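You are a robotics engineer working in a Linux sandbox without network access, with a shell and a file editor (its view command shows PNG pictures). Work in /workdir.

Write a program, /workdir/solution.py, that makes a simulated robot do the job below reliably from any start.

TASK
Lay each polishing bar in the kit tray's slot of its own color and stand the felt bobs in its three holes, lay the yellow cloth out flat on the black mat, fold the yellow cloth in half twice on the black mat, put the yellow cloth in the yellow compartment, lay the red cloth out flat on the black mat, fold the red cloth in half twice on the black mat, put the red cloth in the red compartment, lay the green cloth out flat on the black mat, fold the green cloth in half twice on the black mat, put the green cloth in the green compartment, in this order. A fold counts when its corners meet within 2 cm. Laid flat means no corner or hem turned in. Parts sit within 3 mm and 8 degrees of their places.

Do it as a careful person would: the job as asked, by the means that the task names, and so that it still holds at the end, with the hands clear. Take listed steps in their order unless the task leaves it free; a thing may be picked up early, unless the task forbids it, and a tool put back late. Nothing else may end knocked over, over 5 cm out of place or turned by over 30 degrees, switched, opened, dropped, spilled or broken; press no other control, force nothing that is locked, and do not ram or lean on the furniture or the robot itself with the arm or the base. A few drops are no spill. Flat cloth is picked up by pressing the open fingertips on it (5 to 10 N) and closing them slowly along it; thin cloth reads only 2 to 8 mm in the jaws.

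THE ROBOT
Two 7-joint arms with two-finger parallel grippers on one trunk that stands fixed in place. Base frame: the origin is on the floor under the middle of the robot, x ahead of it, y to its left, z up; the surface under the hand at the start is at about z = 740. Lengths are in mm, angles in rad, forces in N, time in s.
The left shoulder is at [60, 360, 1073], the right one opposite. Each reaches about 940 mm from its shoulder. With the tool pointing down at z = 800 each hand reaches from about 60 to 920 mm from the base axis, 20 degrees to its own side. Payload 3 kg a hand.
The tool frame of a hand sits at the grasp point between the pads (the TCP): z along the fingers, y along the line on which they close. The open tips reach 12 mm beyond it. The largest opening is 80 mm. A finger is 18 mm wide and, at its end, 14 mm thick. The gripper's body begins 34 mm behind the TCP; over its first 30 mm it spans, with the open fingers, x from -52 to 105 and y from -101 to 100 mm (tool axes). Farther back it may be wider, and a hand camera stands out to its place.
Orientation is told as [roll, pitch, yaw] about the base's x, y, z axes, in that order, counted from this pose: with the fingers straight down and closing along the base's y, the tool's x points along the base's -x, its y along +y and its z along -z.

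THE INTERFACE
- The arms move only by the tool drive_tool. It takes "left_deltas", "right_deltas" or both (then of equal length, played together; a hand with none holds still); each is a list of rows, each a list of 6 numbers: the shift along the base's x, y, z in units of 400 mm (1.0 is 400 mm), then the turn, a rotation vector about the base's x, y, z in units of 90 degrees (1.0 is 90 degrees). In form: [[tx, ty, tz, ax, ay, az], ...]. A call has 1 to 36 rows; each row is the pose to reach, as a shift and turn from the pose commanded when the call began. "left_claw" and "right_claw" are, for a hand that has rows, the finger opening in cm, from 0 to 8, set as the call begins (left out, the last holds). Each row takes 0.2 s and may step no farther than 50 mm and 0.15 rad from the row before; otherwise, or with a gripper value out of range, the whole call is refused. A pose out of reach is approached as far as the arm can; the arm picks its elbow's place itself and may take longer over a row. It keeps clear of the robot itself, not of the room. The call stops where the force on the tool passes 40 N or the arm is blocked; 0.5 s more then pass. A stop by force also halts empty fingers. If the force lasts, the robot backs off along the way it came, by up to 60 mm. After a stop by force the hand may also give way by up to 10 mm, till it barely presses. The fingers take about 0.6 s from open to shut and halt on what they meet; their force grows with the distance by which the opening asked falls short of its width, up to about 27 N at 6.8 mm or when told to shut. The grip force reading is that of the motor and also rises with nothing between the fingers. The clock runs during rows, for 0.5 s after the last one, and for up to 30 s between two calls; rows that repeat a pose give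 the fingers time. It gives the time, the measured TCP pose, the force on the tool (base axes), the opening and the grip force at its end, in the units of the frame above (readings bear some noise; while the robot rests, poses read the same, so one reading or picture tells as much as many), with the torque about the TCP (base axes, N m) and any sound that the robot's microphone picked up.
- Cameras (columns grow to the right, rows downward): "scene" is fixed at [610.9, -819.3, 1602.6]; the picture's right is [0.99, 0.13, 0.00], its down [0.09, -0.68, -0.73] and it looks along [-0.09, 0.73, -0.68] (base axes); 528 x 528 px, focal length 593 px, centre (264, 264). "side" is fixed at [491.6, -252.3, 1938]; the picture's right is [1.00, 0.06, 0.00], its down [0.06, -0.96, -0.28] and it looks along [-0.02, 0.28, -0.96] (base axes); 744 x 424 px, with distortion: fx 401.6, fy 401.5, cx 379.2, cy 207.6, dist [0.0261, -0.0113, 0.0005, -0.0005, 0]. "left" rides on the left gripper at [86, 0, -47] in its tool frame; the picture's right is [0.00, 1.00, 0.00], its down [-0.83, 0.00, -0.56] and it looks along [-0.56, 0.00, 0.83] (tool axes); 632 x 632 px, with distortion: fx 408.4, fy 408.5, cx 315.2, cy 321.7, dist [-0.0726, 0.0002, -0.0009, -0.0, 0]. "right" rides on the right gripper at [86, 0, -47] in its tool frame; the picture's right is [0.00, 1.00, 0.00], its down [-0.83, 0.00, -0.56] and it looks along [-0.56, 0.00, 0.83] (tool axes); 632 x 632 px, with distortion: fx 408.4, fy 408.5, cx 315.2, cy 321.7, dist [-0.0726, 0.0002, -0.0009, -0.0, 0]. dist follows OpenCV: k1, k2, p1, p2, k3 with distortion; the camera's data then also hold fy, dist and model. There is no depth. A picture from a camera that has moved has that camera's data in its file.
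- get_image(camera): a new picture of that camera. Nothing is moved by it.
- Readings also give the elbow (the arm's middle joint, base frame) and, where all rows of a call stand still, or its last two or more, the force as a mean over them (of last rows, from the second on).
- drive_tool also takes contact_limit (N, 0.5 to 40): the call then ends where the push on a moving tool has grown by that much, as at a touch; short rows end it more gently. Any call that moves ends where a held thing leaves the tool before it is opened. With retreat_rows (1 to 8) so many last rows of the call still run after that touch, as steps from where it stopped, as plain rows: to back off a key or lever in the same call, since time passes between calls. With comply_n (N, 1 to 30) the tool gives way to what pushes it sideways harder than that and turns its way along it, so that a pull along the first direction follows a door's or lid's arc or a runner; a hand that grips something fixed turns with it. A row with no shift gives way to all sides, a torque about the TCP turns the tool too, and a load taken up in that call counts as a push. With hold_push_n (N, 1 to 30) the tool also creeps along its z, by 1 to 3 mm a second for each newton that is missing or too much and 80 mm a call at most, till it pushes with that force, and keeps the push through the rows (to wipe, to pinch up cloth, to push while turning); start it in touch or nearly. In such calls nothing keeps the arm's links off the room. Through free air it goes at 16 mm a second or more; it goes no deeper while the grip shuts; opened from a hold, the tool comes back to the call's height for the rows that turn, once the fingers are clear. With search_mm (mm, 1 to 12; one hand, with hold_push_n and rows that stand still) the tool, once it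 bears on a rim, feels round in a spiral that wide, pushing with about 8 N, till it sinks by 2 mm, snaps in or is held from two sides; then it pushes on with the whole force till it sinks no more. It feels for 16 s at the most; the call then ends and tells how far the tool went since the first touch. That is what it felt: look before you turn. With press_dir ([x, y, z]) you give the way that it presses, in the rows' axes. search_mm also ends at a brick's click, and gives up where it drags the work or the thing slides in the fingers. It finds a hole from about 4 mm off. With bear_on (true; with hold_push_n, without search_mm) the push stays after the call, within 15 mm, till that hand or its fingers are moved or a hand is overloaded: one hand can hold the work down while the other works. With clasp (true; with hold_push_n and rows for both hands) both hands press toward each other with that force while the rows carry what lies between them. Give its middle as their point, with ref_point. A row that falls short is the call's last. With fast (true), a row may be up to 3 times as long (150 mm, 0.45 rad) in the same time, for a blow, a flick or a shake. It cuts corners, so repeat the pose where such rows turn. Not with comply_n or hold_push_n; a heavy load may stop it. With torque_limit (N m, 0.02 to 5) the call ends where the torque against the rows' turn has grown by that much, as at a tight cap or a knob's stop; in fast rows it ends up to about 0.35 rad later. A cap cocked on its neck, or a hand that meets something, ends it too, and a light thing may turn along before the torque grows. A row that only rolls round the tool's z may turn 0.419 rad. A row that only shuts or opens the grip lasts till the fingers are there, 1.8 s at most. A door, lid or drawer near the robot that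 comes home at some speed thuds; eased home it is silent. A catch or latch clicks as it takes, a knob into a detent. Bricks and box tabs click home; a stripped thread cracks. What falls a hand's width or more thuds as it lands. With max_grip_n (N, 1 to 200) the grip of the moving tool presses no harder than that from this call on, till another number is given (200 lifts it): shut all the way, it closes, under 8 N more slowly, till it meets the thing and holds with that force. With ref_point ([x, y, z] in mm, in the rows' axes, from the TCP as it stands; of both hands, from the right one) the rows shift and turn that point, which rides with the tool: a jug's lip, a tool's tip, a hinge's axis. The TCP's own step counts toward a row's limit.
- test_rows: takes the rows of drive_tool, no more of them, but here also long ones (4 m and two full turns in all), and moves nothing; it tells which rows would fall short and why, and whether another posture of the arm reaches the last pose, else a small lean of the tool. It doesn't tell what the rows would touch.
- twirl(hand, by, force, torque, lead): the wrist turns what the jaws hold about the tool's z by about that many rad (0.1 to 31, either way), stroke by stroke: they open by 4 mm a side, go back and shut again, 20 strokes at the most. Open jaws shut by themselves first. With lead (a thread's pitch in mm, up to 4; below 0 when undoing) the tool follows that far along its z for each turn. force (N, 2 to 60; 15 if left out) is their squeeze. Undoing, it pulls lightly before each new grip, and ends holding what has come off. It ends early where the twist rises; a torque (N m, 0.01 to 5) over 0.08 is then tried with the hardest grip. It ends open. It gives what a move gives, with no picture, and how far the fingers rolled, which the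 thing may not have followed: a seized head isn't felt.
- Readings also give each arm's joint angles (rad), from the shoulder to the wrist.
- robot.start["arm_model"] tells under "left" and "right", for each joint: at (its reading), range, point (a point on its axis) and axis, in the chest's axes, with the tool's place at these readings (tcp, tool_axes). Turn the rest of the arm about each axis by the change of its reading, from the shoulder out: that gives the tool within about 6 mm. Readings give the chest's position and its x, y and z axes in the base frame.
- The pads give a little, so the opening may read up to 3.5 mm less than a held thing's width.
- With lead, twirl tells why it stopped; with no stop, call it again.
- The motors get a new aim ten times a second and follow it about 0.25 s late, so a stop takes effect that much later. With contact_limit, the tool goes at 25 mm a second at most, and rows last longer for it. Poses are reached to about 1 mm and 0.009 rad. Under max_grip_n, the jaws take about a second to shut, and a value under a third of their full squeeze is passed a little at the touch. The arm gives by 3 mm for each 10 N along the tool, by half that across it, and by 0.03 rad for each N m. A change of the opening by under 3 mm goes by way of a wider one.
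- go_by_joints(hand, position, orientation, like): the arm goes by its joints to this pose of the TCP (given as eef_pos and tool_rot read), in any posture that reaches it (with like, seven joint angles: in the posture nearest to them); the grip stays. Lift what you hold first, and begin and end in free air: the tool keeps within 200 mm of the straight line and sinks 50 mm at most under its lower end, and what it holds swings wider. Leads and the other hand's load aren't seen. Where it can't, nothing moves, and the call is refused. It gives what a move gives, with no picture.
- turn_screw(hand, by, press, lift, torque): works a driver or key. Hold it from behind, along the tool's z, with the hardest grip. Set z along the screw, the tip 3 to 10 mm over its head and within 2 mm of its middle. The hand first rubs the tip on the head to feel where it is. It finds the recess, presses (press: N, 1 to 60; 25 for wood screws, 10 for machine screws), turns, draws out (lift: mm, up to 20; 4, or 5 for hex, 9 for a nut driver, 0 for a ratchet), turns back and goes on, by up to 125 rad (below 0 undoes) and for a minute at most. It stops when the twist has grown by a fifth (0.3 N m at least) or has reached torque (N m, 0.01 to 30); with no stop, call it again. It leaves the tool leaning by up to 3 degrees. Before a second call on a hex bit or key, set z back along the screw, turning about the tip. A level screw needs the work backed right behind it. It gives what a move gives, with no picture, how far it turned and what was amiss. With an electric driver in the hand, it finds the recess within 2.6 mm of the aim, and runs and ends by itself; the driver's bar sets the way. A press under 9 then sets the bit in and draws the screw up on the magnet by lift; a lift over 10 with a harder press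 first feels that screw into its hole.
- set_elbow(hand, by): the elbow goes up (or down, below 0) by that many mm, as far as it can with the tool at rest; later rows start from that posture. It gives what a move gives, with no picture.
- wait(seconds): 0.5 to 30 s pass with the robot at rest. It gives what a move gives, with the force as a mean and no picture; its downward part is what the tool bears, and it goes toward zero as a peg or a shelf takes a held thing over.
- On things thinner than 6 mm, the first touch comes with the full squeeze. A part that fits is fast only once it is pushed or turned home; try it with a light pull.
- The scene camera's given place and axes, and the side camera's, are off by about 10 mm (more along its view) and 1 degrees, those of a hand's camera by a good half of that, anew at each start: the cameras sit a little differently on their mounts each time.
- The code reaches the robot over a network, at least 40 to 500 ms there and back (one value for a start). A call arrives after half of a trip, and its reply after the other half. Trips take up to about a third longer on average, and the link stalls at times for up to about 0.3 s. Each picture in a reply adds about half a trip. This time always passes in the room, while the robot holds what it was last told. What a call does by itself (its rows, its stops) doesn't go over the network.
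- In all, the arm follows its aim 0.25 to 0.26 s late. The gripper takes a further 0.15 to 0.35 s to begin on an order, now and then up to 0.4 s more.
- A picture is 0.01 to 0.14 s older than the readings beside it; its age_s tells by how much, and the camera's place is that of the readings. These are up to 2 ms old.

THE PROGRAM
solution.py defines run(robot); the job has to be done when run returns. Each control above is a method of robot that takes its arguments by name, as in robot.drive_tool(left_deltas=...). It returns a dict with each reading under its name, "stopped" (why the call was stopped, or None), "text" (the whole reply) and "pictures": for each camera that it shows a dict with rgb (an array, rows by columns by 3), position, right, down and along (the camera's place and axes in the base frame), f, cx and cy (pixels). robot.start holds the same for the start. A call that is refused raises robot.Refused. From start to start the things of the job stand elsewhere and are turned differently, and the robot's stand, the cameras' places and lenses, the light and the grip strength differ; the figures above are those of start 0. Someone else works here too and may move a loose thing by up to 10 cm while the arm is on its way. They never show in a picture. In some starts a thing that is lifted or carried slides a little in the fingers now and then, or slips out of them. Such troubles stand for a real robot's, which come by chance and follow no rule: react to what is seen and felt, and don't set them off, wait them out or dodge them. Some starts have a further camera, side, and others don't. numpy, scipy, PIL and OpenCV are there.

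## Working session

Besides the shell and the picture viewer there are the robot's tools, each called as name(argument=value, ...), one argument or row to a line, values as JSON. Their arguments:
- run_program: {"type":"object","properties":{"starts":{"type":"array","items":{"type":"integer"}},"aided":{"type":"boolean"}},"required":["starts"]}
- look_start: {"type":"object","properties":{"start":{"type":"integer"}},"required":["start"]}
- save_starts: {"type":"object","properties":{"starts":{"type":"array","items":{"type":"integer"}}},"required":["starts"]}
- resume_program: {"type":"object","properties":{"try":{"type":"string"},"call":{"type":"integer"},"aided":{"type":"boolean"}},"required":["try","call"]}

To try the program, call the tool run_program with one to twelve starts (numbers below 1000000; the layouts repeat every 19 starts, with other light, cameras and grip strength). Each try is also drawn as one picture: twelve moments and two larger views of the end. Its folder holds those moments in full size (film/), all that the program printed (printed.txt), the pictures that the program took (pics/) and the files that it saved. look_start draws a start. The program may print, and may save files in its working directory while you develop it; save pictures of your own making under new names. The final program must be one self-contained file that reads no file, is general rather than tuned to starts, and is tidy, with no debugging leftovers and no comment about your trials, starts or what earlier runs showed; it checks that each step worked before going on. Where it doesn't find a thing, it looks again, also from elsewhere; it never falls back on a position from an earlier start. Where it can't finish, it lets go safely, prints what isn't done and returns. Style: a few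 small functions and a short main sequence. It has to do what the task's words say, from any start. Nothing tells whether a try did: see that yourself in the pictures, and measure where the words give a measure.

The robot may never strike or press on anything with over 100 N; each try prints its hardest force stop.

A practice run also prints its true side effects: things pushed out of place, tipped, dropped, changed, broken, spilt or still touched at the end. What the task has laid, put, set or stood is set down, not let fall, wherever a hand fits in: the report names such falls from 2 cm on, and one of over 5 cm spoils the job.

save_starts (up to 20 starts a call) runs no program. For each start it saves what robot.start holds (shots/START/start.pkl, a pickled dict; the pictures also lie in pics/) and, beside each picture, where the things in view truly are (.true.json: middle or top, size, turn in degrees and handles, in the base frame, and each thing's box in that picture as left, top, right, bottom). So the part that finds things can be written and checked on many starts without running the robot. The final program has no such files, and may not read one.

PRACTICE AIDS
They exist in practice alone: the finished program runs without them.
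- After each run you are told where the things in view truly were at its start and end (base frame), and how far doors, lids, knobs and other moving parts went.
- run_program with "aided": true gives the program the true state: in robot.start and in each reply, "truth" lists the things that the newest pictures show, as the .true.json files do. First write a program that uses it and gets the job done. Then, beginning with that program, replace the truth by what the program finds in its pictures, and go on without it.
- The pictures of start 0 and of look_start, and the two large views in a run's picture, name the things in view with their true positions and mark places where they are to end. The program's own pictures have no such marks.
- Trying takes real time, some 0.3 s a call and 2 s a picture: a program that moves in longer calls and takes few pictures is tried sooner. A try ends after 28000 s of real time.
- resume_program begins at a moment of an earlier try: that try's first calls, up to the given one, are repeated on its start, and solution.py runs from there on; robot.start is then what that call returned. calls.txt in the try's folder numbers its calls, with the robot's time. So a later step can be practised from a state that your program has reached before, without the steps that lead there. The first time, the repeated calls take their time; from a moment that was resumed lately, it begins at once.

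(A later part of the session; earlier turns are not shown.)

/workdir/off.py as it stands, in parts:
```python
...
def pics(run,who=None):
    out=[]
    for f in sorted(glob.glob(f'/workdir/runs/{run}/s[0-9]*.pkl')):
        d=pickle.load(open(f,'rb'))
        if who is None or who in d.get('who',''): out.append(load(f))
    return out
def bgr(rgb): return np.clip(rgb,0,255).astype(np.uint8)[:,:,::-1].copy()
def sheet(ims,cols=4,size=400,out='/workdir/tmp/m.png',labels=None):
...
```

View /workdir/tmp/m.png

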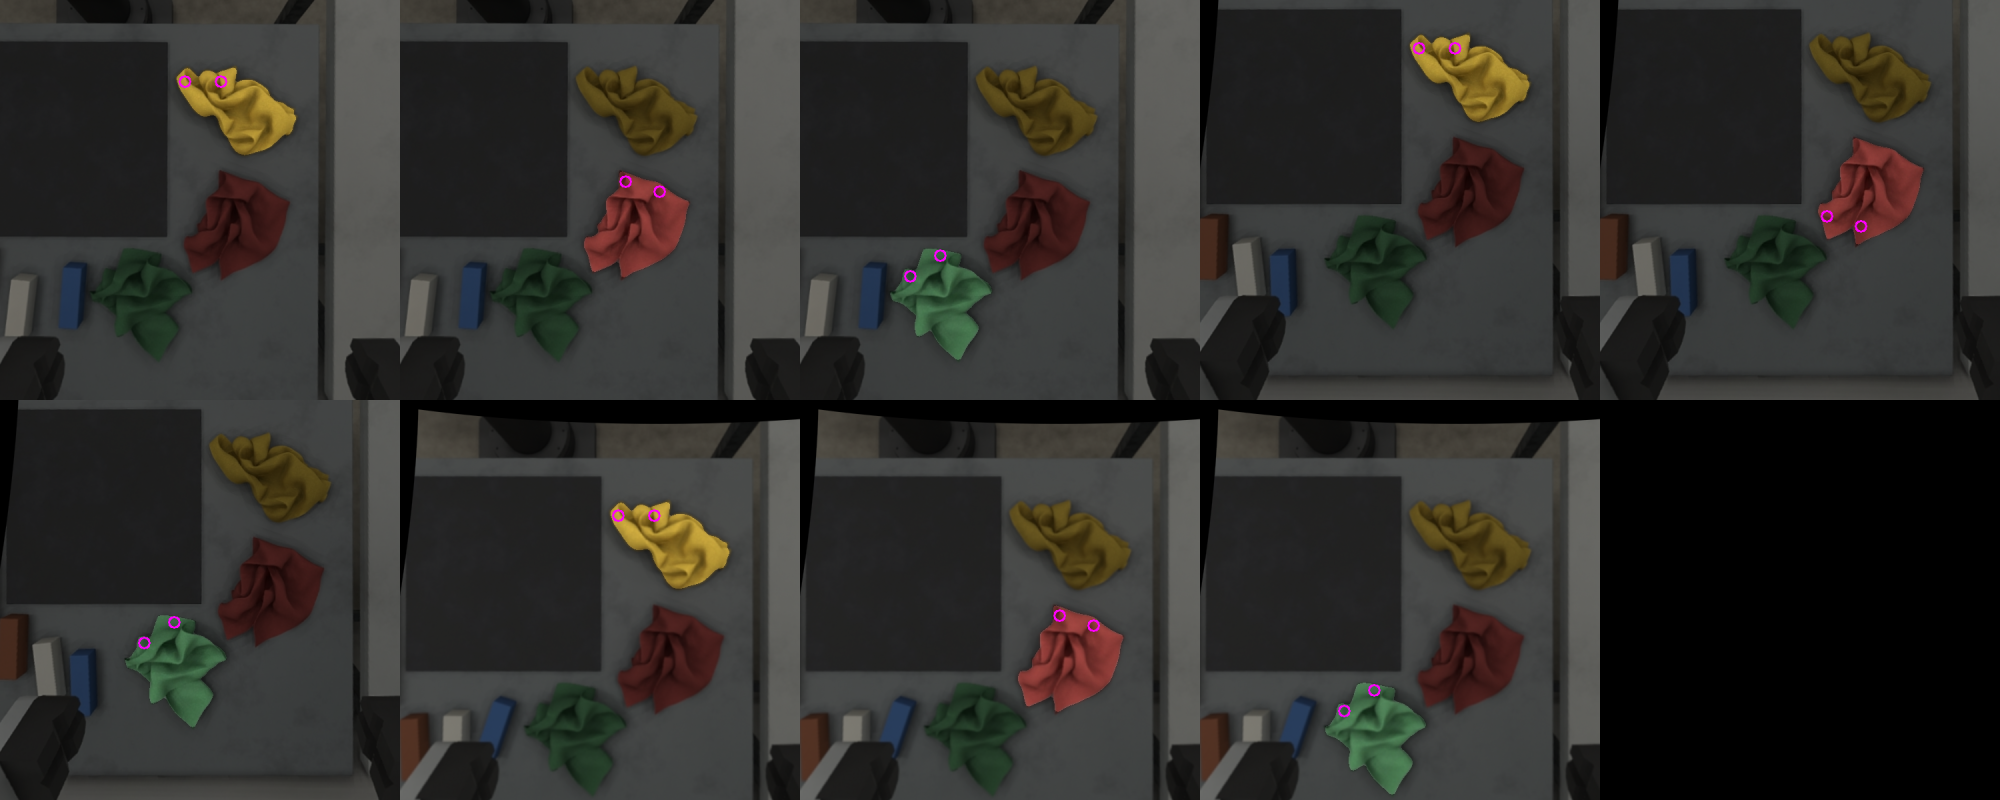

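run_program(
  starts=[19,20,21,22,23,24,30,33,34,35,36,37],
  aided=true,
)

```text
start 19: the program ran to its end; ended at 402 s after 242 calls; force stops 0; side effects: pk yellow is still touched; picture: runs/010_start19/film.png
truly, at the start (base frame, mm): felt bob middle [728.0, -94.0, 772.0], turned -62.0 degrees; felt bob middle [747.0, -129.0, 772.0], turned -62.0 degrees; felt bob middle [766.0, -164.0, 772.0], turned -62.0 degrees; white polishing bar middle [732.0, 63.0, 752.0], turned -96.0 degrees; brown polishing bar middle [690.0, 1.0, 752.0], turned -97.0 degrees; blue polishing bar middle [714.0, 141.0, 752.0], turned -94.0 degrees; yellow cloth middle [429.0, 384.0, 755.0]; black mat top [480.0, 130.0, 743.0], turned -90.0 degrees; yellow compartment top [427.0, -122.0, 746.0], turned -90.0 degrees; red cloth middle [602.0, 380.0, 753.0]; red compartment top [427.0, -288.0, 746.0], turned -90.0 degrees; green cloth middle [716.0, 237.0, 755.0]; green compartment top [593.0, -288.0, 746.0], turned -90.0 degrees; polishing kit tray middle [510.0, -205.0, 757.0], turned -90.0 degrees; narrow drilled block middle [747.0, -129.0, 751.0], turned -62.0 degrees
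truly, at the end (base frame, mm): felt bob middle [728.0, -93.0, 772.0], turned -61.0 degrees; felt bob middle [747.0, -130.0, 772.0], turned -61.0 degrees; felt bob middle [658.0, -174.0, 780.0], turned -62.0 degrees; white polishing bar middle [594.0, -70.0, 775.0], turned -90.0 degrees; brown polishing bar middle [594.0, -122.0, 775.0], turned -89.0 degrees; blue polishing bar middle [594.0, -174.0, 775.0], turned -90.0 degrees; yellow cloth middle [452.0, 100.0, 1130.0]; black mat top [480.0, 130.0, 743.0], turned -90.0 degrees; yellow compartment top [428.0, -122.0, 746.0], turned -90.0 degrees; red cloth middle [602.0, 380.0, 753.0]; red compartment top [428.0, -288.0, 746.0], turned -90.0 degrees; green cloth middle [716.0, 237.0, 755.0]; green compartment top [594.0, -288.0, 746.0], turned -90.0 degrees; brass taper plug middle [416.0, 784.0, 769.0], turned -56.0 degrees

start 20: the program ran to its end; ended at 314 s after 224 calls; force stops 0; side effects: pk yellow is still touched; picture: runs/010_start20/film.png
truly, at the start (base frame, mm): felt bob middle [761.0, -102.0, 772.0], turned -120.0 degrees; felt bob middle [741.0, -137.0, 772.0], turned -120.0 degrees; felt bob middle [721.0, -172.0, 772.0], turned -120.0 degrees; white polishing bar middle [714.0, 56.0, 752.0], turned -87.0 degrees; brown polishing bar middle [690.0, -2.0, 752.0], turned -92.0 degrees; blue polishing bar middle [722.0, 137.0, 752.0], turned -81.0 degrees; yellow cloth middle [430.0, 384.0, 755.0]; black mat top [480.0, 130.0, 743.0], turned -90.0 degrees; yellow compartment top [427.0, -122.0, 746.0], turned -90.0 degrees; red cloth middle [602.0, 380.0, 753.0]; red compartment top [427.0, -288.0, 746.0], turned -90.0 degrees; green cloth middle [716.0,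 236.0, 755.0]; green compartment top [593.0, -288.0, 746.0], turned -90.0 degrees; narrow drilled block middle [741.0, -137.0, 751.0], turned -120.0 degrees; polishing kit tray middle [510.0, -205.0, 757.0], turned -90.0 degrees
truly, at the end (base frame, mm): felt bob middle [761.0, -103.0, 772.0], turned -120.0 degrees; felt bob middle [741.0, -138.0, 772.0], turned -120.0 degrees; felt bob middle [656.0, -174.0, 780.0], turned -120.0 degrees; white polishing bar middle [595.0, -88.0, 786.0], turned -90.0 degrees; brown polishing bar middle [593.0, -121.0, 779.0], turned -90.0 degrees; blue polishing bar middle [594.0, -174.0, 775.0], turned -90.0 degrees; yellow cloth middle [450.0, 101.0, 1118.0]; black mat top [480.0, 130.0, 743.0], turned -90.0 degrees; yellow compartment top [428.0, -122.0, 746.0], turned -90.0 degrees; red cloth middle [602.0, 380.0, 753.0]; red compartment top [427.0, -288.0, 746.0], turned -90.0 degrees; green cloth middle [716.0, 236.0, 755.0]; green compartment top [593.0, -288.0, 746.0], turned -90.0 degrees

start 21: the program ran to its end; ended at 283 s after 197 calls; force stops 0; side effects: pk green is still touched; picture: runs/010_start21/film.png
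truly, at the start (base frame, mm): felt bob middle [797.0, 0.0, 772.0], turned -66.0 degrees; felt bob middle [813.0, -37.0, 772.0], turned -66.0 degrees; felt bob middle [830.0, -73.0, 772.0], turned -66.0 degrees; white polishing bar middle [690.0, 58.0, 752.0], turned -87.0 degrees; brown polishing bar middle [701.0, 0.0, 752.0], turned -83.0 degrees; blue polishing bar middle [736.0, 131.0, 752.0], turned -77.0 degrees; yellow cloth middle [430.0, 384.0, 755.0]; black mat top [480.0, 130.0, 743.0], turned -90.0 degrees; yellow compartment top [427.0, -122.0, 746.0], turned -90.0 degrees; red cloth middle [602.0, 380.0, 753.0]; red compartment top [427.0, -288.0, 746.0], turned -90.0 degrees; green cloth middle [716.0, 236.0, 755.0]; green compartment top [593.0, -288.0, 746.0], turned -90.0 degrees; cream impeller middle [385.0, -550.0, 746.0], turned -76.0 degrees; cream impeller middle [467.0, -550.0, 746.0], turned -68.0 degrees; hose tail middle [560.0, -545.0, 776.0], turned -90.0 degrees
truly, at the end (base frame, mm): felt bob middle [656.0, -122.0, 780.0], turned -67.0 degrees; felt bob middle [813.0, -37.0, 772.0], turned -66.0 degrees; felt bob middle [830.0, -73.0, 772.0], turned -66.0 degrees; white polishing bar middle [690.0, 58.0, 752.0], turned -87.0 degrees; brown polishing bar middle [593.0, -122.0, 775.0], turned -90.0 degrees; blue polishing bar middle [736.0, 131.0, 752.0], turned -77.0 degrees; yellow cloth middle [430.0, 384.0, 755.0]; black mat top [480.0, 130.0, 743.0], turned -90.0 degrees; yellow compartment top [427.0, -122.0, 746.0], turned -90.0 degrees; red cloth middle [602.0, 380.0, 753.0]; red compartment top [427.0, -288.0, 746.0], turned -90.0 degrees; green cloth middle [447.0, 105.0, 1125.0]; green compartment top [593.0,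 -288.0, 746.0], turned -90.0 degrees; brass taper plug middle [416.0, 784.0, 769.0], turned -56.0 degrees

start 22: the program ran to its end; ended at 277 s after 169 calls; force stops 0; side effects: pk green is still touched; picture: runs/010_start22/film.png
truly, at the start (base frame, mm): felt bob middle [727.0, -129.0, 772.0], turned -59.0 degrees; felt bob middle [748.0, -164.0, 772.0], turned -59.0 degrees; felt bob middle [768.0, -198.0, 772.0], turned -59.0 degrees; white polishing bar middle [680.0, 59.0, 752.0], turned -82.0 degrees; brown polishing bar middle [712.0, 6.0, 752.0], turned -87.0 degrees; blue polishing bar middle [692.0, 133.0, 752.0], turned -108.0 degrees; yellow cloth middle [429.0, 384.0, 755.0]; black mat top [480.0, 130.0, 743.0], turned -90.0 degrees; yellow compartment top [427.0, -122.0, 746.0], turned -90.0 degrees; red cloth middle [602.0, 380.0, 753.0]; red compartment top [427.0, -288.0, 746.0], turned -90.0 degrees; green cloth middle [716.0, 237.0, 755.0]; green compartment top [593.0, -288.0, 746.0], turned -90.0 degrees; polishing kit tray middle [510.0, -205.0, 757.0], turned -90.0 degrees; narrow drilled block middle [748.0, -164.0, 751.0], turned -59.0 degrees
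truly, at the end (base frame, mm): felt bob middle [727.0, -129.0, 772.0], turned -59.0 degrees; felt bob middle [748.0, -163.0, 772.0], turned -59.0 degrees; felt bob middle [656.0, -173.0, 780.0], turned -59.0 degrees; white polishing bar middle [680.0, 59.0, 752.0], turned -82.0 degrees; brown polishing bar middle [712.0, 6.0, 752.0], turned -87.0 degrees; blue polishing bar middle [594.0, -173.0, 775.0], turned -90.0 degrees; yellow cloth middle [429.0, 384.0, 755.0]; black mat top [480.0, 130.0, 743.0], turned -90.0 degrees; yellow compartment top [427.0, -122.0, 746.0], turned -90.0 degrees; red cloth middle [602.0, 380.0, 753.0]; red compartment top [427.0, -288.0, 746.0], turned -90.0 degrees; green cloth middle [449.0, 106.0, 1117.0]; green compartment top [593.0, -288.0, 746.0], turned -90.0 degrees

start 23: the program ran to its end; ended at 263 s after 201 calls; force stops 0; side effects: pk red is still touched; picture: runs/010_start23/film.png
truly, at the start (base frame, mm): felt bob middle [762.0, -127.0, 772.0], turned -100.0 degrees; felt bob middle [755.0, -166.0, 772.0], turned -100.0 degrees; felt bob middle [748.0, -206.0, 772.0], turned -100.0 degrees; white polishing bar middle [693.0, 59.0, 752.0], turned -78.0 degrees; brown polishing bar middle [731.0, 0.0, 752.0], turned -95.0 degrees; blue polishing bar middle [741.0, 124.0, 752.0], turned -82.0 degrees; yellow cloth middle [429.0, 384.0, 755.0]; black mat top [480.0, 130.0, 743.0], turned -90.0 degrees; yellow compartment top [427.0, -122.0, 746.0], turned -90.0 degrees; red cloth middle [602.0, 380.0, 753.0]; red compartment top [427.0, -288.0, 746.0], turned -90.0 degrees; green cloth middle [716.0, 237.0, 755.0]; green compartment top [593.0, -288.0, 746.0], turned -90.0 degrees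; cream impeller middle [385.0, -550.0, 746.0], turned -76.0 degrees; cream impeller middle [467.0, -550.0, 746.0], turned -68.0 degrees; cream impeller middle [385.0, -635.0, 746.0], turned -90.0 degrees
truly, at the end (base frame, mm): felt bob middle [762.0, -127.0, 772.0], turned -100.0 degrees; felt bob middle [755.0, -166.0, 772.0], turned -100.0 degrees; felt bob middle [748.0, -206.0, 772.0], turned -100.0 degrees; white polishing bar middle [594.0, -69.0, 775.0], turned -90.0 degrees; brown polishing bar middle [594.0, -121.0, 775.0], turned -90.0 degrees; blue polishing bar middle [594.0, -173.0, 775.0], turned -90.0 degrees; yellow cloth middle [429.0, 384.0, 755.0]; black mat top [480.0, 130.0, 743.0], turned -90.0 degrees; yellow compartment top [427.0, -122.0, 746.0], turned -90.0 degrees; red cloth middle [452.0, 98.0, 1108.0]; red compartment top [427.0, -288.0, 746.0], turned -90.0 degrees; green cloth middle [716.0, 237.0, 755.0]; green compartment top [593.0, -288.0, 746.0], turned -90.0 degrees

start 24: the program ran to its end; ended at 329 s after 265 calls; force stops 0; side effects: pk red is still touched; picture: runs/010_start24/film.png
truly, at the start (base frame, mm): felt bob middle [762.0, -82.0, 772.0], turned -62.0 degrees; felt bob middle [781.0, -117.0, 772.0], turned -62.0 degrees; felt bob middle [800.0, -152.0, 772.0], turned -62.0 degrees; white polishing bar middle [717.0, 60.0, 752.0], turned -82.0 degrees; brown polishing bar middle [701.0, 3.0, 752.0], turned -83.0 degrees; blue polishing bar middle [699.0, 124.0, 752.0], turned -73.0 degrees; yellow cloth middle [430.0, 384.0, 755.0]; black mat top [480.0, 130.0, 743.0], turned -90.0 degrees; yellow compartment top [427.0, -122.0, 746.0], turned -90.0 degrees; red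 cloth middle [602.0, 380.0, 753.0]; red compartment top [427.0, -288.0, 746.0], turned -90.0 degrees; green cloth middle [716.0, 236.0, 755.0]; green compartment top [593.0, -288.0, 746.0], turned -90.0 degrees; cream impeller middle [385.0, -550.0, 746.0], turned -76.0 degrees; cream impeller middle [467.0, -550.0, 746.0], turned -68.0 degrees; cream impeller middle [385.0, -635.0, 746.0], turned -90.0 degrees
truly, at the end (base frame, mm): felt bob middle [657.0, -174.0, 780.0], turned -62.0 degrees; felt bob middle [657.0, -122.0, 780.0], turned -62.0 degrees; felt bob middle [656.0, -70.0, 780.0], turned -57.0 degrees; white polishing bar middle [717.0, 60.0, 752.0], turned -82.0 degrees; brown polishing bar middle [595.0, -122.0, 780.0], turned -90.0 degrees; blue polishing bar middle [699.0, 124.0, 752.0], turned -73.0 degrees; yellow cloth middle [430.0, 384.0, 755.0]; black mat top [480.0, 130.0, 743.0], turned -90.0 degrees; yellow compartment top [427.0, -121.0, 746.0], turned -90.0 degrees; red cloth middle [483.0, 92.0, 1177.0]; red compartment top [427.0, -287.0, 746.0], turned -90.0 degrees; green cloth middle [716.0, 236.0, 755.0]; green compartment top [593.0, -288.0, 746.0], turned -90.0 degrees; polishing kit tray middle [510.0, -205.0, 757.0], turned -90.0 degrees; red poppet middle [560.0, -489.0, 765.0], turned -90.0 degrees; narrow drilled block middle [780.0, -118.0, 751.0], turned -62.0 degrees

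start 30: the program ran to its end; ended at 418 s after 277 calls; force stops 1, the hardest at 41 N; side effects: pk green is still touched; picture: runs/010_start30/film.png
truly, at the start (base frame, mm): felt bob middle [727.0, -145.0, 772.0], turned -94.0 degrees; felt bob middle [724.0, -184.0, 772.0], turned -94.0 degrees; felt bob middle [721.0, -224.0, 772.0], turned -94.0 degrees; white polishing bar middle [723.0, 64.0, 752.0], turned -84.0 degrees; brown polishing bar middle [712.0, 13.0, 752.0], turned -88.0 degrees; blue polishing bar middle [713.0, 138.0, 752.0], turned -93.0 degrees; yellow cloth middle [429.0, 384.0, 755.0]; black mat top [480.0, 130.0, 743.0], turned -90.0 degrees; yellow compartment top [427.0, -122.0, 746.0], turned -90.0 degrees; red cloth middle [602.0, 380.0, 753.0]; red compartment top [427.0, -288.0, 746.0], turned -90.0 degrees; green cloth middle [716.0, 237.0, 755.0]; green compartment top [593.0, -288.0, 746.0], turned -90.0 degrees; cream impeller middle [385.0, -550.0, 746.0], turned -76.0 degrees; cream impeller middle [467.0, -550.0, 746.0], turned -68.0 degrees; cream impeller middle [385.0, -635.0, 746.0], turned -90.0 degrees
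truly, at the end (base frame, mm): felt bob middle [642.0, -69.0, 780.0], turned -96.0 degrees; felt bob middle [653.0, -122.0, 800.0], turned -95.0 degrees; felt bob middle [644.0, -173.0, 780.0], turned -99.0 degrees; white polishing bar middle [580.0, -122.0, 775.0], turned -89.0 degrees; brown polishing bar middle [596.0, -126.0, 799.0], turned -88.0 degrees; blue polishing bar middle [713.0, 138.0, 752.0], turned -93.0 degrees; yellow cloth middle [429.0, 384.0, 755.0]; black mat top [480.0, 130.0, 743.0], turned -90.0 degrees; yellow compartment top [414.0, -123.0, 746.0], turned -89.0 degrees; red cloth middle [602.0, 380.0, 753.0]; red compartment top [416.0, -289.0, 746.0], turned -89.0 degrees; green cloth middle [452.0, 120.0, 1123.0]; green compartment top [582.0, -287.0, 746.0], turned -89.0 degrees

start 33: the program ran to its end; ended at 354 s after 261 calls; force stops 0; side effects: pk green is still touched; picture: runs/010_start33/film.png
truly, at the start (base frame, mm): felt bob middle [775.0, -22.0, 772.0], turned -89.0 degrees; felt bob middle [776.0, -62.0, 772.0], turned -89.0 degrees; felt bob middle [777.0, -102.0, 772.0], turned -89.0 degrees; white polishing bar middle [723.0, 61.0, 752.0], turned -80.0 degrees; brown polishing bar middle [677.0, 1.0, 752.0], turned -95.0 degrees; blue polishing bar middle [728.0, 134.0, 752.0], turned -92.0 degrees; yellow cloth middle [430.0, 384.0, 755.0]; black mat top [480.0, 130.0, 743.0], turned -90.0 degrees; yellow compartment top [427.0, -122.0, 746.0], turned -90.0 degrees; red cloth middle [602.0, 380.0, 753.0]; red compartment top [427.0, -288.0, 746.0], turned -90.0 degrees; green cloth middle [716.0, 236.0, 755.0]; green compartment top [593.0, -288.0, 746.0], turned -90.0 degrees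; cream impeller middle [385.0, -550.0, 746.0], turned -76.0 degrees; cream impeller middle [467.0, -550.0, 746.0], turned -68.0 degrees; hose tail middle [560.0, -545.0, 776.0], turned -90.0 degrees
truly, at the end (base frame, mm): felt bob middle [656.0, -70.0, 780.0], turned -89.0 degrees; felt bob middle [657.0, -174.0, 780.0], turned -90.0 degrees; felt bob middle [657.0, -121.0, 780.0], turned -88.0 degrees; white polishing bar middle [594.0, -69.0, 775.0], turned -90.0 degrees; brown polishing bar middle [595.0, -122.0, 775.0], turned -90.0 degrees; blue polishing bar middle [728.0, 134.0, 752.0], turned -92.0 degrees; yellow cloth middle [430.0, 384.0, 755.0]; black mat top [480.0, 130.0, 743.0], turned -90.0 degrees; yellow compartment top [428.0, -121.0, 746.0], turned -90.0 degrees; red cloth middle [602.0, 380.0, 753.0]; red compartment top [428.0, -287.0, 746.0], turned -90.0 degrees; green cloth middle [483.0, 89.0, 1128.0]; green compartment top [594.0, -287.0, 746.0], turned -90.0 degrees; polishing kit tray middle [511.0, -204.0, 757.0], turned -90.0 degrees; red poppet middle [560.0, -489.0, 765.0], turned -90.0 degrees; narrow drilled block middle [776.0, -64.0, 751.0], turned -89.0 degrees

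start 34: the program ran to its end; ended at 196 s after 128 calls; force stops 0; side effects: pk green is still touched; picture: runs/010_start34/film.png
truly, at the start (base frame, mm): felt bob middle [712.0, -91.0, 772.0], turned -108.0 degrees; felt bob middle [700.0, -129.0, 772.0], turned -108.0 degrees; felt bob middle [688.0, -167.0, 772.0], turned -108.0 degrees; white polishing bar middle [676.0, 103.0, 752.0], turned -84.0 degrees; brown polishing bar middle [640.0, 48.0, 752.0], turned -92.0 degrees; blue polishing bar middle [694.0, 154.0, 752.0], turned -88.0 degrees; yellow cloth middle [380.0, 434.0, 755.0]; black mat top [430.0, 180.0, 743.0], turned -90.0 degrees; yellow compartment top [377.0, -72.0, 746.0], turned -90.0 degrees; red cloth middle [552.0, 430.0, 753.0]; red compartment top [377.0, -238.0, 746.0], turned -90.0 degrees; green cloth middle [666.0, 286.0, 755.0]; green compartment top [543.0, -238.0, 746.0], turned -90.0 degrees; hose tail middle [510.0, -495.0, 776.0], turned -90.0 degrees; cream impeller middle [417.0, -500.0, 746.0], turned -68.0 degrees; cream impeller middle [417.0, -585.0, 746.0], turned -99.0 degrees
truly, at the end (base frame, mm): felt bob middle [712.0, -91.0, 772.0], turned -108.0 degrees; felt bob middle [700.0, -129.0, 772.0], turned -108.0 degrees; felt bob middle [688.0, -167.0, 772.0], turned -108.0 degrees; white polishing bar middle [676.0, 103.0, 752.0], turned -84.0 degrees; brown polishing bar middle [544.0, -73.0, 775.0], turned -90.0 degrees; blue polishing bar middle [694.0, 154.0, 752.0], turned -88.0 degrees; yellow cloth middle [380.0, 434.0, 755.0]; black mat top [430.0, 180.0, 743.0], turned -90.0 degrees; yellow compartment top [377.0, -72.0, 746.0], turned -90.0 degrees; red cloth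 middle [552.0, 430.0, 753.0]; red compartment top [377.0, -238.0, 746.0], turned -90.0 degrees; green cloth middle [450.0, 108.0, 1109.0]; green compartment top [543.0, -238.0, 746.0], turned -90.0 degrees

start 35: the program ran to its end; ended at 277 s after 185 calls; force stops 0; side effects: pk red is still touched; picture: runs/010_start35/film.png
truly, at the start (base frame, mm): felt bob middle [784.0, -5.0, 772.0], turned -86.0 degrees; felt bob middle [786.0, -45.0, 772.0], turned -86.0 degrees; felt bob middle [789.0, -85.0, 772.0], turned -86.0 degrees; white polishing bar middle [729.0, 58.0, 752.0], turned -76.0 degrees; brown polishing bar middle [686.0, 1.0, 752.0], turned -91.0 degrees; blue polishing bar middle [695.0, 145.0, 752.0], turned -90.0 degrees; yellow cloth middle [430.0, 384.0, 755.0]; black mat top [480.0, 130.0, 743.0], turned -90.0 degrees; yellow compartment top [427.0, -122.0, 746.0], turned -90.0 degrees; red cloth middle [602.0, 380.0, 753.0]; red compartment top [427.0, -288.0, 746.0], turned -90.0 degrees; green cloth middle [716.0, 236.0, 755.0]; green compartment top [593.0, -288.0, 746.0], turned -90.0 degrees; cream impeller middle [385.0, -550.0, 746.0], turned -76.0 degrees; cream impeller middle [467.0, -550.0, 746.0], turned -68.0 degrees; cream impeller middle [385.0, -635.0, 746.0], turned -90.0 degrees
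truly, at the end (base frame, mm): felt bob middle [784.0, -5.0, 772.0], turned -87.0 degrees; felt bob middle [657.0, -174.0, 780.0], turned -86.0 degrees; felt bob middle [656.0, -121.0, 780.0], turned -86.0 degrees; white polishing bar middle [729.0, 58.0, 752.0], turned -76.0 degrees; brown polishing bar middle [686.0, 1.0, 752.0], turned -91.0 degrees; blue polishing bar middle [695.0, 145.0, 752.0], turned -90.0 degrees; yellow cloth middle [430.0, 384.0, 755.0]; black mat top [480.0, 130.0, 743.0], turned -90.0 degrees; yellow compartment top [427.0, -122.0, 746.0], turned -90.0 degrees; red cloth middle [483.0, 88.0, 1176.0]; red compartment top [427.0, -288.0, 746.0], turned -90.0 degrees; green cloth middle [716.0, 236.0, 755.0]; green compartment top [593.0, -288.0, 746.0], turned -90.0 degrees; polishing kit tray middle [510.0, -205.0, 757.0], turned -90.0 degrees; red poppet middle [560.0, -489.0, 765.0], turned -90.0 degrees; small drilled block middle [560.0, -515.0, 751.0], turned -90.0 degrees

start 36: the program ran to its end; ended at 221 s after 148 calls; force stops 0; side effects: pk green is still touched; picture: runs/010_start36/film.png
truly, at the start (base frame, mm): felt bob middle [811.0, -42.0, 772.0], turned -106.0 degrees; felt bob middle [800.0, -81.0, 772.0], turned -106.0 degrees; felt bob middle [789.0, -119.0, 772.0], turned -106.0 degrees; white polishing bar middle [784.0, 114.0, 752.0], turned -91.0 degrees; brown polishing bar middle [789.0, 52.0, 752.0], turned -88.0 degrees; blue polishing bar middle [764.0, 173.0, 752.0], turned -109.0 degrees; yellow cloth middle [480.0, 434.0, 755.0]; black mat top [530.0, 180.0, 743.0], turned -90.0 degrees; yellow compartment top [477.0, -72.0, 746.0], turned -90.0 degrees; red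 cloth middle [652.0, 430.0, 753.0]; red compartment top [477.0, -238.0, 746.0], turned -90.0 degrees; green cloth middle [766.0, 286.0, 755.0]; green compartment top [643.0, -238.0, 746.0], turned -90.0 degrees; cream impeller middle [435.0, -585.0, 746.0], turned -90.0 degrees; cream impeller middle [435.0, -500.0, 746.0], turned -76.0 degrees; cream impeller middle [517.0, -585.0, 746.0], turned -99.0 degrees
truly, at the end (base frame, mm): felt bob middle [811.0, -42.0, 772.0], turned -106.0 degrees; felt bob middle [800.0, -81.0, 772.0], turned -106.0 degrees; felt bob middle [789.0, -119.0, 772.0], turned -106.0 degrees; white polishing bar middle [784.0, 114.0, 752.0], turned -91.0 degrees; brown polishing bar middle [789.0, 52.0, 752.0], turned -88.0 degrees; blue polishing bar middle [642.0, -124.0, 775.0], turned -90.0 degrees; yellow cloth middle [480.0, 434.0, 755.0]; black mat top [530.0, 180.0, 743.0], turned -90.0 degrees; yellow compartment top [477.0, -72.0, 746.0], turned -90.0 degrees; red cloth middle [652.0, 430.0, 753.0]; red compartment top [477.0, -238.0, 746.0], turned -90.0 degrees; green cloth middle [450.0, 109.0, 1125.0]; green compartment top [643.0, -238.0, 746.0], turned -90.0 degrees

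start 37: the program ran to its end; ended at 318 s after 247 calls; force stops 0; side effects: pk yellow is still touched; picture: runs/010_start37/film.png
truly, at the start (base frame, mm): felt bob middle [761.0, -108.0, 772.0], turned -74.0 degrees; felt bob middle [772.0, -147.0, 772.0], turned -74.0 degrees; felt bob middle [782.0, -185.0, 772.0], turned -74.0 degrees; white polishing bar middle [728.0, 70.0, 752.0], turned -94.0 degrees; brown polishing bar middle [706.0, 8.0, 752.0], turned -95.0 degrees; blue polishing bar middle [696.0, 130.0, 752.0], turned -95.0 degrees; yellow cloth middle [430.0, 384.0, 755.0]; black mat top [480.0, 130.0, 743.0], turned -90.0 degrees; yellow compartment top [427.0, -122.0, 746.0], turned -90.0 degrees; red cloth middle [602.0, 380.0, 753.0]; red compartment top [427.0, -288.0, 746.0], turned -90.0 degrees; green cloth middle [716.0, 236.0, 755.0]; green compartment top [593.0, -288.0, 746.0], turned -90.0 degrees; polishing kit tray middle [510.0, -205.0, 757.0], turned -90.0 degrees; narrow drilled block middle [772.0, -147.0, 751.0], turned -74.0 degrees; red poppet middle [560.0, -489.0, 765.0], turned -90.0 degrees
truly, at the end (base frame, mm): felt bob middle [657.0, -173.0, 780.0], turned -76.0 degrees; felt bob middle [657.0, -122.0, 780.0], turned -76.0 degrees; felt bob middle [656.0, -70.0, 780.0], turned -75.0 degrees; white polishing bar middle [728.0, 70.0, 752.0], turned -94.0 degrees; brown polishing bar middle [593.0, -121.0, 775.0], turned -90.0 degrees; blue polishing bar middle [593.0, -174.0, 775.0], turned -90.0 degrees; yellow cloth middle [481.0, 91.0, 1171.0]; black mat top [480.0, 130.0, 743.0], turned -90.0 degrees; yellow compartment top [428.0, -122.0, 746.0], turned -90.0 degrees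; red cloth middle [602.0, 380.0, 753.0]; red compartment top [428.0, -288.0, 746.0], turned -90.0 degrees; green cloth middle [716.0, 236.0, 755.0]; green compartment top [594.0, -288.0, 746.0], turned -90.0 degrees; polishing kit tray middle [511.0, -205.0, 757.0], turned -90.0 degrees; red poppet middle [560.0, -489.0, 765.0], turned -90.0 degrees; narrow drilled block middle [773.0, -146.0, 751.0], turned -75.0 degrees
```

```bash
cd /workdir; for s in 19 20 21 22 24 30 34 36; do echo == $s; grep -h -E "^(grip|held|RESULT|TROUBLE|   sunk|tip|span)|Error|Trouble" runs/010_start$s/log.txt | tr -d ' ' | cut -c1-75 | tr '\n' ' ' | cut -c1-1700; echo; done
```

```text
== 19
grip[1.2,0.7,1.7]([733.0,63.0,786.0],-96.0,0) held([597.0,-68.0,807.0],-90.0,1)[595.4,-67.9,819.6] sunk1.00[0.0,0.0,0.0] sunk0.10[1.2,0.0,0.0] sunk1.10[-1.2,0.0,0.0] sunk0.10[0.0,1.0,0.0] sunk0.90[0.0,-1.0,0.0] sunk0.10[2.4,0.0,0.0] sunk10.60[-2.4,0.0,0.0] RESULTwhiteTrue([593.0,-70.0,775.0],-90.0,0) grip[-0.0,-0.2,1.6]([691.0,2.0,785.0],-97.0,0) held([593.0,-122.0,807.0],-89.0,0)[592.2,-122.3,819.8] sunk0.70[0.0,0.0,0.0] sunk0.50[1.2,0.0,0.0] sunk11.10[-1.2,0.0,0.0] RESULTbrownTrue([594.0,-122.0,775.0],-89.0,0) grip[-0.8,-0.2,1.2]([714.0,141.0,785.0],-94.0,0) held([599.0,-176.0,806.0],-90.0,0)[595.7,-175.0,818.0] sunk0.20[0.0,0.0,0.0] sunk0.10[1.2,0.0,0.0] sunk1.20[-1.2,0.0,0.0] sunk0.40[0.0,1.0,0.0] sunk0.90[0.0,-1.0,0.0] sunk0.60[2.4,0.0,0.0] sunk10.50[-2.4,0.0,0.0] RESULTblueTrue([594.0,-174.0,775.0],-90.0,0) grip[0.2,1.6,-7.2]([728.0,-93.0,772.0],-61.0,0) held([660.0,-175.0,814.0],-61.0,0)[658.9,-175.1,831.5] sunk0.30[0.0,0.0,0.0] sunk-0.20[0.8,0.0,0.0] sunk0.00[-0.8,0.0,0.0] sunk-0.10[0.0,0.8,0.0] sunk-0.10[0.0,-0.8,0.0] sunk-0.20[1.6,0.0,0.0] sunk0.40[-1.6,0.0,0.0] sunk-0.10[2.4,0.0,0.0] sunk0.80[-2.4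,0.0,0.0] RESULTbob0False([658.0,-174.0,780.0],-62.0,0) TROUBLEthepartisnolongerthere TROUBLEthepartisnolongerthere tip[490.6,88.6,1096.4]3.74len175.18 span209.40None1.70 tip[477.6,89.1,1074.0]3.04len196.44 span217.98stoppedinrow2(righthand):theforceonthetoolchangedbyasmuchaswasask tip[495.2,156.8,994.2]1.09len282.72 

== 20
grip[1.1,-0.7,2.4]([712.0,54.0,785.0],-87.0,0) held([597.0,-91.0,786.0],-90.0,0)[593.6,-69.6,817.5] TROUBLEstoppedinrow1(lefthand):theheldthingleftthetool;thecommandedposeisno grip[0.8,-1.9,4.4]([689.0,-4.0,786.0],-93.0,0) held([595.0,-123.0,807.0],-89.0,0)[594.9,-122.9,822.5] sunk-8.50[0.0,0.0,0.0] sunk-8.60[1.2,0.0,0.0] sunk-8.70[-1.2,0.0,0.0] sunk-8.50[0.0,1.0,0.0] sunk-8.60[0.0,-1.0,0.0] sunk-8.70[2.4,0.0,0.0] sunk-8.40[-2.4,0.0,0.0] RESULTbrownFalse([593.0,-121.0,779.0],-90.0,27) grip[-0.6,-0.9,1.8]([724.0,134.0,786.0],-81.0,0) held([598.0,-174.0,804.0],-90.0,0)[594.4,-174.2,817.1] sunk1.20[0.0,0.0,0.0] sunk-0.10[1.2,0.0,0.0] sunk1.80[-1.2,0.0,0.0] sunk0.40[0.0,1.0,0.0] sunk0.30[0.0,-1.0,0.0] sunk0.30[2.4,0.0,0.0] sunk4.60[-2.4,0.0,0.0] RESULTblueFalse([594.0,-174.0,775.0],-90.0,0) grip[1.4,0.7,-7.6]([721.0,-173.0,809.0],-120.0,1) held([658.0,-178.0,814.0],-120.0,1)[657.9,-178.2,831.3] sunk1.30[0.0,0.0,0.0] sunk0.00[0.8,0.0,0.0] sunk1.40[-0.8,0.0,0.0] sunk0.80[0.0,0.8,0.0] sunk0.00[0.0,-0.8,0.0] sunk0.00[1.6,0.0,0.0] sunk19.90[-1.6,0.0,0.0] RESULTbob0True([656.0,-174.0,780.0],-120.0,0) TROUBLEthepartisnolongerthere TROUBLEthepartisnolongerthere tip[510.5,89.0,1113.1]2.96len162.44 span195.17None1.80 tip[490.6,87.1,1076.1]1.79len195.39 span227.73stoppedinrow2(righthand):theforceonthetoolchangedbyasmuchaswasask tip[481.4,152.7,982.4]1.38len292.65 

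== 21
TROUBLEthepartisnolongerthere grip[0.3,-0.0,2.3]([701.0,1.0,787.0],-83.0,0) held([598.0,-122.0,807.0],-90.0,0)[594.6,-121.8,820.3] sunk0.20[0.0,0.0,0.0] sunk0.40[1.2,0.0,0.0] sunk0.30[-1.2,0.0,0.0] sunk0.40[0.0,1.0,0.0] sunk0.00[0.0,-1.0,0.0] sunk0.90[2.4,0.0,0.0] sunk1.70[-2.4,0.0,0.0] RESULTbrownFalse([593.0,-122.0,775.0],-90.0,0) TROUBLEthepartisnolongerthere TROUBLEthefingersmissedthepart grip[1.2,-1.1,-8.5]([797.0,-1.0,806.0],-66.0,1) held([657.0,-125.0,813.0],-66.0,0)[657.0,-125.6,830.0] sunk0.00[0.0,0.0,0.0] sunk-0.10[0.8,0.0,0.0] sunk0.00[-0.8,0.0,0.0] sunk0.00[0.0,0.8,0.0] sunk0.40[0.0,-0.8,0.0] sunk0.10[1.6,0.0,0.0] sunk1.70[-1.6,0.0,0.0] sunk0.00[2.4,0.0,0.0] sunk0.90[-2.4,0.0,0.0] RESULTbob1False([656.0,-122.0,780.0],-67.0,0) TROUBLEthepartisnolongerthere tip[448.4,57.8,977.0]7.50len296.77 span328.90None1.90 tip[456.8,50.6,959.0]3.05len315.21 span342.66stoppedinrow1(righthand):theforceonthetoolchangedbyasmuchaswasask tip[465.0,161.6,974.0]1.44len302.36 

== 22
TROUBLEthepartisnolongerthere TROUBLEthepartisnolongerthere grip[0.3,0.1,1.0]([692.0,133.0,786.0],-108.0,0) held([595.0,-175.0,805.0],-90.0,0)[594.2,-174.1,817.4] sunk0.70[0.0,0.0,0.0] sunk0.00[1.2,0.0,0.0] sunk10.80[-1.2,0.0,0.0] RESULTblueTrue([594.0,-174.0,775.0],-90.0,0) grip[-1.7,0.1,-10.5]([727.0,-129.0,772.0],-59.0,0) held([659.0,-173.0,817.0],-58.0,1)[655.7,-173.9,830.8] sunk1.30[0.0,0.0,0.0] sunk0.30[0.8,0.0,0.0] sunk1.70[-0.8,0.0,0.0] sunk1.10[0.0,0.8,0.0] sunk0.30[0.0,-0.8,0.0] sunk0.30[1.6,0.0,0.0] sunk10.40[-1.6,0.0,0.0] RESULTbob0True([656.0,-173.0,780.0],-59.0,0) TROUBLEthepartisnolongerthere TROUBLEthepartisnolongerthere tip[489.8,119.3,995.9]3.65len275.51 span310.33None1.50 tip[482.3,61.4,971.7]1.40len301.06 span331.68stoppedinrow2(righthand):theforceonthetoolchangedbyasmuchaswasask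 tip[517.5,143.8,977.4]4.32len299.64 

== 24
TROUBLEthepartisnolongerthere grip[-0.2,0.3,2.7]([702.0,4.0,786.0],-83.0,0) held([598.0,-119.0,806.0],-90.0,0)[593.5,-118.4,818.7] sunk1.00[0.0,0.0,0.0] sunk1.20[1.2,0.0,0.0] sunk1.20[-1.2,0.0,0.0] sunk2.60[0.0,1.0,0.0] sunk-0.10[0.0,-1.0,0.0] sunk2.20[2.4,0.0,0.0] sunk3.00[-2.4,0.0,0.0] RESULTbrownFalse([595.0,-121.0,780.0],-90.0,7) TROUBLEthepartisnolongerthere grip[-0.3,0.8,-8.7]([762.0,-84.0,807.0],-62.0,1) held([659.0,-171.0,816.0],-62.0,1)[657.2,-170.6,831.6] sunk1.40[0.0,0.0,0.0] sunk0.00[0.8,0.0,0.0] sunk1.30[-0.8,0.0,0.0] sunk1.20[0.0,0.8,0.0] sunk1.40[0.0,-0.8,0.0] sunk0.00[1.6,0.0,0.0] sunk1.80[-1.6,0.0,0.0] sunk-0.10[2.4,0.0,0.0] sunk1.90[-2.4,0.0,0.0] RESULTbob0False([657.0,-173.0,780.0],-62.0,0) grip[-0.2,-0.7,-8.3]([781.0,-119.0,808.0],-61.0,0) held([658.0,-122.0,818.0],-61.0,0)[656.1,-122.4,834.5] sunk0.90[0.0,0.0,0.0] sunk-0.10[0.8,0.0,0.0] sunk0.10[-0.8,0.0,0.0] sunk0.20[0.0,0.8,0.0] sunk0.00[0.0,-0.8,0.0] sunk0.00[1.6,0.0,0.0] sunk0.80[-1.6,0.0,0.0] sunk-0.20[2.4,0.0,0.0] sunk1.20[-2.4,0.0,0.0] RESULTbob1False([657.0,-121.0,780.0],-62.0,0) grip[0.1,-1.0,-8.6]([799.0,-154.0,808.0],-61.0,1) held([661.0,-70.0,815.0],-61.0,1)[659.6,-70.0,831.2] sunk0.30[0.0,0.0,0.0] sunk0.20[0.8,0.0,0.0] sunk0.20[-0.8,0.0,0.0] sunk-0.10[0.0,0.8,0.0] sunk0.00[0.0,-0.8,0.0] sunk0.00[1.6,0.0,0.0] sunk9.30[-1.6,0.0,0.0] sunk0.00[2.4,0.0,0.0] sunk0.90[-2.4,0.0,0.0] RESULTbob2False([656.0,-70.0,780.0],-57.0,0) tip[453.9,-22.0,1037.5]20.88len263.05 span298.51None0.00 tip[453.8,-21.0,1037.4]20.74len262.66 span298.28None0.00 tip[454.4,-23.0,1037.3]20.02len263.70 

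== 30
grip[-0.7,-0.8,2.5]([724.0,63.0,787.0],-84.0,0) held([593.0,-123.0,779.0],-89.0,27)[593.5,-68.9,820.1] TROUBLEstoppedinrow1(lefthand):theheldthingleftthetool;thecommandedposeisno grip[-0.9,-1.3,1.7]([711.0,15.0,786.0],-88.0,0) held([596.0,-122.0,804.0],-90.0,0)[593.0,-122.4,818.6] sunk-14.50[0.0,0.0,0.0] sunk-13.80[1.2,0.0,0.0] sunk-14.00[-1.2,0.0,0.0] sunk-14.00[0.0,1.0,0.0] sunk-13.60[0.0,-1.0,0.0] sunk-12.70[2.4,0.0,0.0] sunk-12.50[-2.4,0.0,0.0] RESULTbrownFalse([600.0,-127.0,799.0],-90.0,0) TROUBLEthepartisnolongerthere grip[0.5,-1.4,-6.9]([722.0,-227.0,807.0],-94.0,1) held([656.0,-175.0,815.0],-95.0,1)[656.0,-175.6,833.1] sunk8.10[0.0,0.0,0.0] sunk0.10[0.8,0.0,0.0] sunk0.20[-0.8,0.0,0.0] sunk0.10[0.0,0.8,0.0] sunk0.10[0.0,-0.8,0.0] sunk0.00[1.6,0.0,0.0] sunk-0.10[-1.6,0.0,0.0] sunk-0.10[2.4,0.0,0.0] sunk0.00[-2.4,0.0,0.0] RESULTbob0False([655.0,-174.0,780.0],-100.0,0) grip[-1.2,-0.0,-6.1]([724.0,-188.0,807.0],-94.0,1) held([660.0,-120.0,816.0],-94.0,1)[658.2,-120.2,834.8] sunk-4.60[0.0,0.0,0.0] sunk0.10[0.8,0.0,0.0] sunk-1.20[-0.8,0.0,0.0] sunk-0.20[0.0,0.8,0.0] sunk0.20[0.0,-0.8,0.0] sunk0.40[1.6,0.0,0.0] sunk0.40[-1.6,0.0,0.0] sunk0.50[2.4,0.0,0.0] sunk-2.10[-2.4,0.0,0.0] RESULTbob1False([653.0,-122.0,800.0],-95.0,0) grip[1.6,2.5,-8.2]([726.0,-144.0,807.0],-95.0,1) held([648.0,-68.0,813.0],-95.0,1)[648.4,-67.8,829.7] sunk0.10[0.0,0.0,0.0] sunk0.20[0.8,0.0,0.0] sunk0.30[-0.8,0.0,0.0] sunk0.20[0.0,0.8,0.0] sunk0.90[0.0,-0.8,0.0] sunk0.40[1.6,0.0,0.0] sunk0.30[-1.6,0.0,0.0] sunk0.30[2.4,0.0,0.0] sunk0.10[-2.4,0.0,0.0] RESULTbob2False([642.0,-69.0,780.0],-96.0,0) tip[457.8,51.4,984.9]1.22len289.52 span321.92None2.10 tip[459.0,52.7,980.3]1.46len293.74 span319.93stoppedi

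== 34
TROUBLEthepartisnolongerthere grip[-1.7,-0.3,1.7]([641.0,47.0,785.0],-92.0,0) held([543.0,-70.0,808.0],-90.0,0)[541.7,-70.1,820.9] sunk10.90[0.0,0.0,0.0] RESULTbrownTrue([544.0,-73.0,775.0],-90.0,0) TROUBLEthepartisnolongerthere TROUBLEthepartisnolongerthere TROUBLEthepartisnolongerthere TROUBLEthepartisnolongerthere tip[508.1,105.1,990.4]10.19len282.20 span313.19None1.90 tip[450.6,55.7,974.8]15.81len299.15 span325.20stoppedinrow1(righthand):theforceonthetoolchangedbyasmuchaswasask tip[465.3,162.6,956.2]1.47len320.04 

== 36
TROUBLEthepartisnolongerthere TROUBLEthepartisnolongerthere grip[0.3,0.4,2.0]([764.0,173.0,785.0],-109.0,0) held([639.0,-123.0,806.0],-91.0,0)[639.0,-122.7,818.8] sunk1.10[0.0,0.0,0.0] sunk0.60[1.2,0.0,0.0] sunk10.80[-1.2,0.0,0.0] RESULTblueTrue([642.0,-124.0,775.0],-90.0,0) TROUBLEthefingersmissedthepart TROUBLEthepartisnolongerthere TROUBLEthepartisnolongerthere tip[485.5,59.9,979.5]0.75len293.67 span326.98None1.70 tip[498.9,71.0,967.7]2.35len305.05 span335.44stoppedinrow1(righthand):theforceonthetoolchangedbyasmuchaswasask tip[484.2,154.5,971.5]2.25len303.76 
```

```bash
cd /workdir; sed -n 22,75p runs/010_start20/log.txt | cut -c1-260
```

```text
t38 calibrate n13 r[430.0,-430.5,1059.2] F[-1,0,-1] w80.2 g0 
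mat [480.1,129.9,742.3] -0.07
t44 parts/survey/travel n13 r[541.7,-118.1,1069.1] F[0,-1,0] w80.2 g0 
  pic 10 right parts/survey
insert [593.0,-122.0,773.3] 0.00
t48 parts n12 r[429.7,-430.1,1061.8] F[0,0,0] w80.2 g0 
t51 parts/survey/travel n13 l[614.8,64.4,1046.5] F[0,1,0] w80.0 g0 
  pic 11 left parts/survey
t54 parts/pick_up/travel n7 l[715.3,54.7,821.1] F[0,0,1] w35.9 g0 
  pic 12 left parts/pick_up
t55 parts/pick_up n1 l[711.4,55.4,782.6] F[0,0,0] w35.9 g0 
t57 parts/pick_up n1 l[713.2,55.0,765.8] F[1,1,-1] w35.9 g0 
t58 parts/pick_up n1 l[713.0,55.0,765.7] F[0,0,1] w27.5 g36 
t59 parts/pick_up n2 l[710.7,54.6,798.9] F[1,1,-2] w27.5 g35 
grip [1.1,-0.7,2.4] ([712.0, 54.0, 785.0], -87.0, 0)
t62 parts/travel n8 l[593.9,-120.8,885.2] F[0,1,-2] w27.5 g36 
  pic 13 left parts
insert [593.3,-121.9,773.3] -0.16
t64 parts n3 l[593.6,-69.6,817.5] F[0,0,0] w0.0 g28 
  pic 14 left parts
held ([597.0, -91.0, 786.0], -90.0, 0) [593.6,-69.6,817.5]
t66 parts/lower_into n2 l[593.4,-70.0,817.8] F[0,-1,0] w0.0 g27 stopped in row 1 (left hand): the held thing left the tool; the commanded pose is now the measured o
TROUBLE stopped in row 1 (left hand): the held thing left the tool; the commanded pose is now the measured one
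t69 parts/survey/travel n8 l[613.9,62.3,1042.9] F[0,0,0] w79.5 g0 
  pic 15 left parts/survey
t71 parts/pick_up/travel n7 l[690.3,-1.7,822.8] F[0,1,-1] w36.0 g0 
  pic 16 left parts/pick_up
t73 parts/pick_up n1 l[689.5,-1.9,781.9] F[0,1,0] w36.0 g0 
t74 parts/pick_up n1 l[689.1,-3.4,767.8] F[-2,1,4] w36.0 g0 
t75 parts/pick_up n1 l[689.4,-3.7,767.7] F[0,1,4] w27.2 g36 
t76 parts/pick_up n2 l[688.4,-4.2,802.3] F[0,0,-1] w27.2 g36 
grip [0.8,-1.9,4.4] ([689.0, -4.0, 786.0], -93.0, 0)
t78 parts/travel n7 l[593.5,-121.0,881.2] F[0,0,-1] w27.2 g36 
  pic 17 left parts
insert [593.1,-121.8,773.3] 0.00
t80 parts n3 l[594.9,-122.9,822.5] F[0,0,-1] w27.2 g36 
  pic 18 left parts
held ([595.0, -123.0, 807.0], -89.0, 0) [594.9,-122.9,822.5]
t83 parts/lower_into n2 l[594.0,-123.8,810.2] F[-2,1,7] w27.2 g36 
t84 parts/lower_into n8 l[593.9,-123.9,810.2] F[-1,0,0] w27.2 g36 stopped in row 2 (left hand): the force on the tool changed by as much as was asked; the commanded p
   sunk -8.50 [0.0,0.0,0.0]
t85 parts/lower_into n1 l[593.9,-124.2,810.0] F[0,2,9] w27.2 g36 
t86 parts/lower_into n2 l[594.0,-124.3,810.1] F[-5,4,16] w27.2 g36 
t87 parts/lower_into n8 l[594.5,-124.0,810.3] F[0,1,2] w27.2 g36 stopped in row 2 (left hand): the force on the tool changed by as much as was asked; the commanded p
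   sunk -8.60 [1.2,0.0,0.0]
t88 parts/lower_into n1 l[594.5,-124.0,810.4] F[0,3,8] w27.2 g36 
t89 parts/lower_into n2 l[594.4,-124.2,810.1] F[1,4,15] w27.2 g36 
t90 parts/lower_into n8 l[593.6,-124.0,810.4] F[1,0,1] w27.2 g36 stopped in row 2 (left hand): the force on the tool changed by as much as was asked; the commanded p
   sunk -8.70 [-1.2,0.0,0.0]
t91 parts/lower_into n1 l[593.6,-124.1,810.3] F[0,1,9] w27.2 g36 
t92 parts/lower_into n2 l[593.6,-124.1,810.2] F[-3,1,16] w27.2 g36 
t93 parts/lower_into n8 l[592.4,-123.8,810.2] F[0,-1,1] w27.2 g36 stopped in row 2 (left hand): the force on the tool changed by as much as was asked; the commanded p
   sunk -8.50 [0.0,1.0,0.0]
t94 parts/lower_into n1 l[592.5,-123.0,810.2] F[-2,0,7] w27.2 g36 
```

```bash
cd /workdir; cat > tmp/v14.py <<'EOF'
from off import *
ims=[];lab=[]
for s in (21,34):
    for p in pics('010_start%d'%s,'pick_up')[:6]: ims.append(bgr(p.rgb)); lab.append(p.path[-18:])
for p in [p for p in pics('010_start19') if p.d['who']=='parts'][:12]: ims.append(bgr(p.rgb)); lab.append(p.path[-18:])
sheet(ims,6,333,labels=lab)
EOF
./py tmp/v14.py
```

```text
(no output)
```

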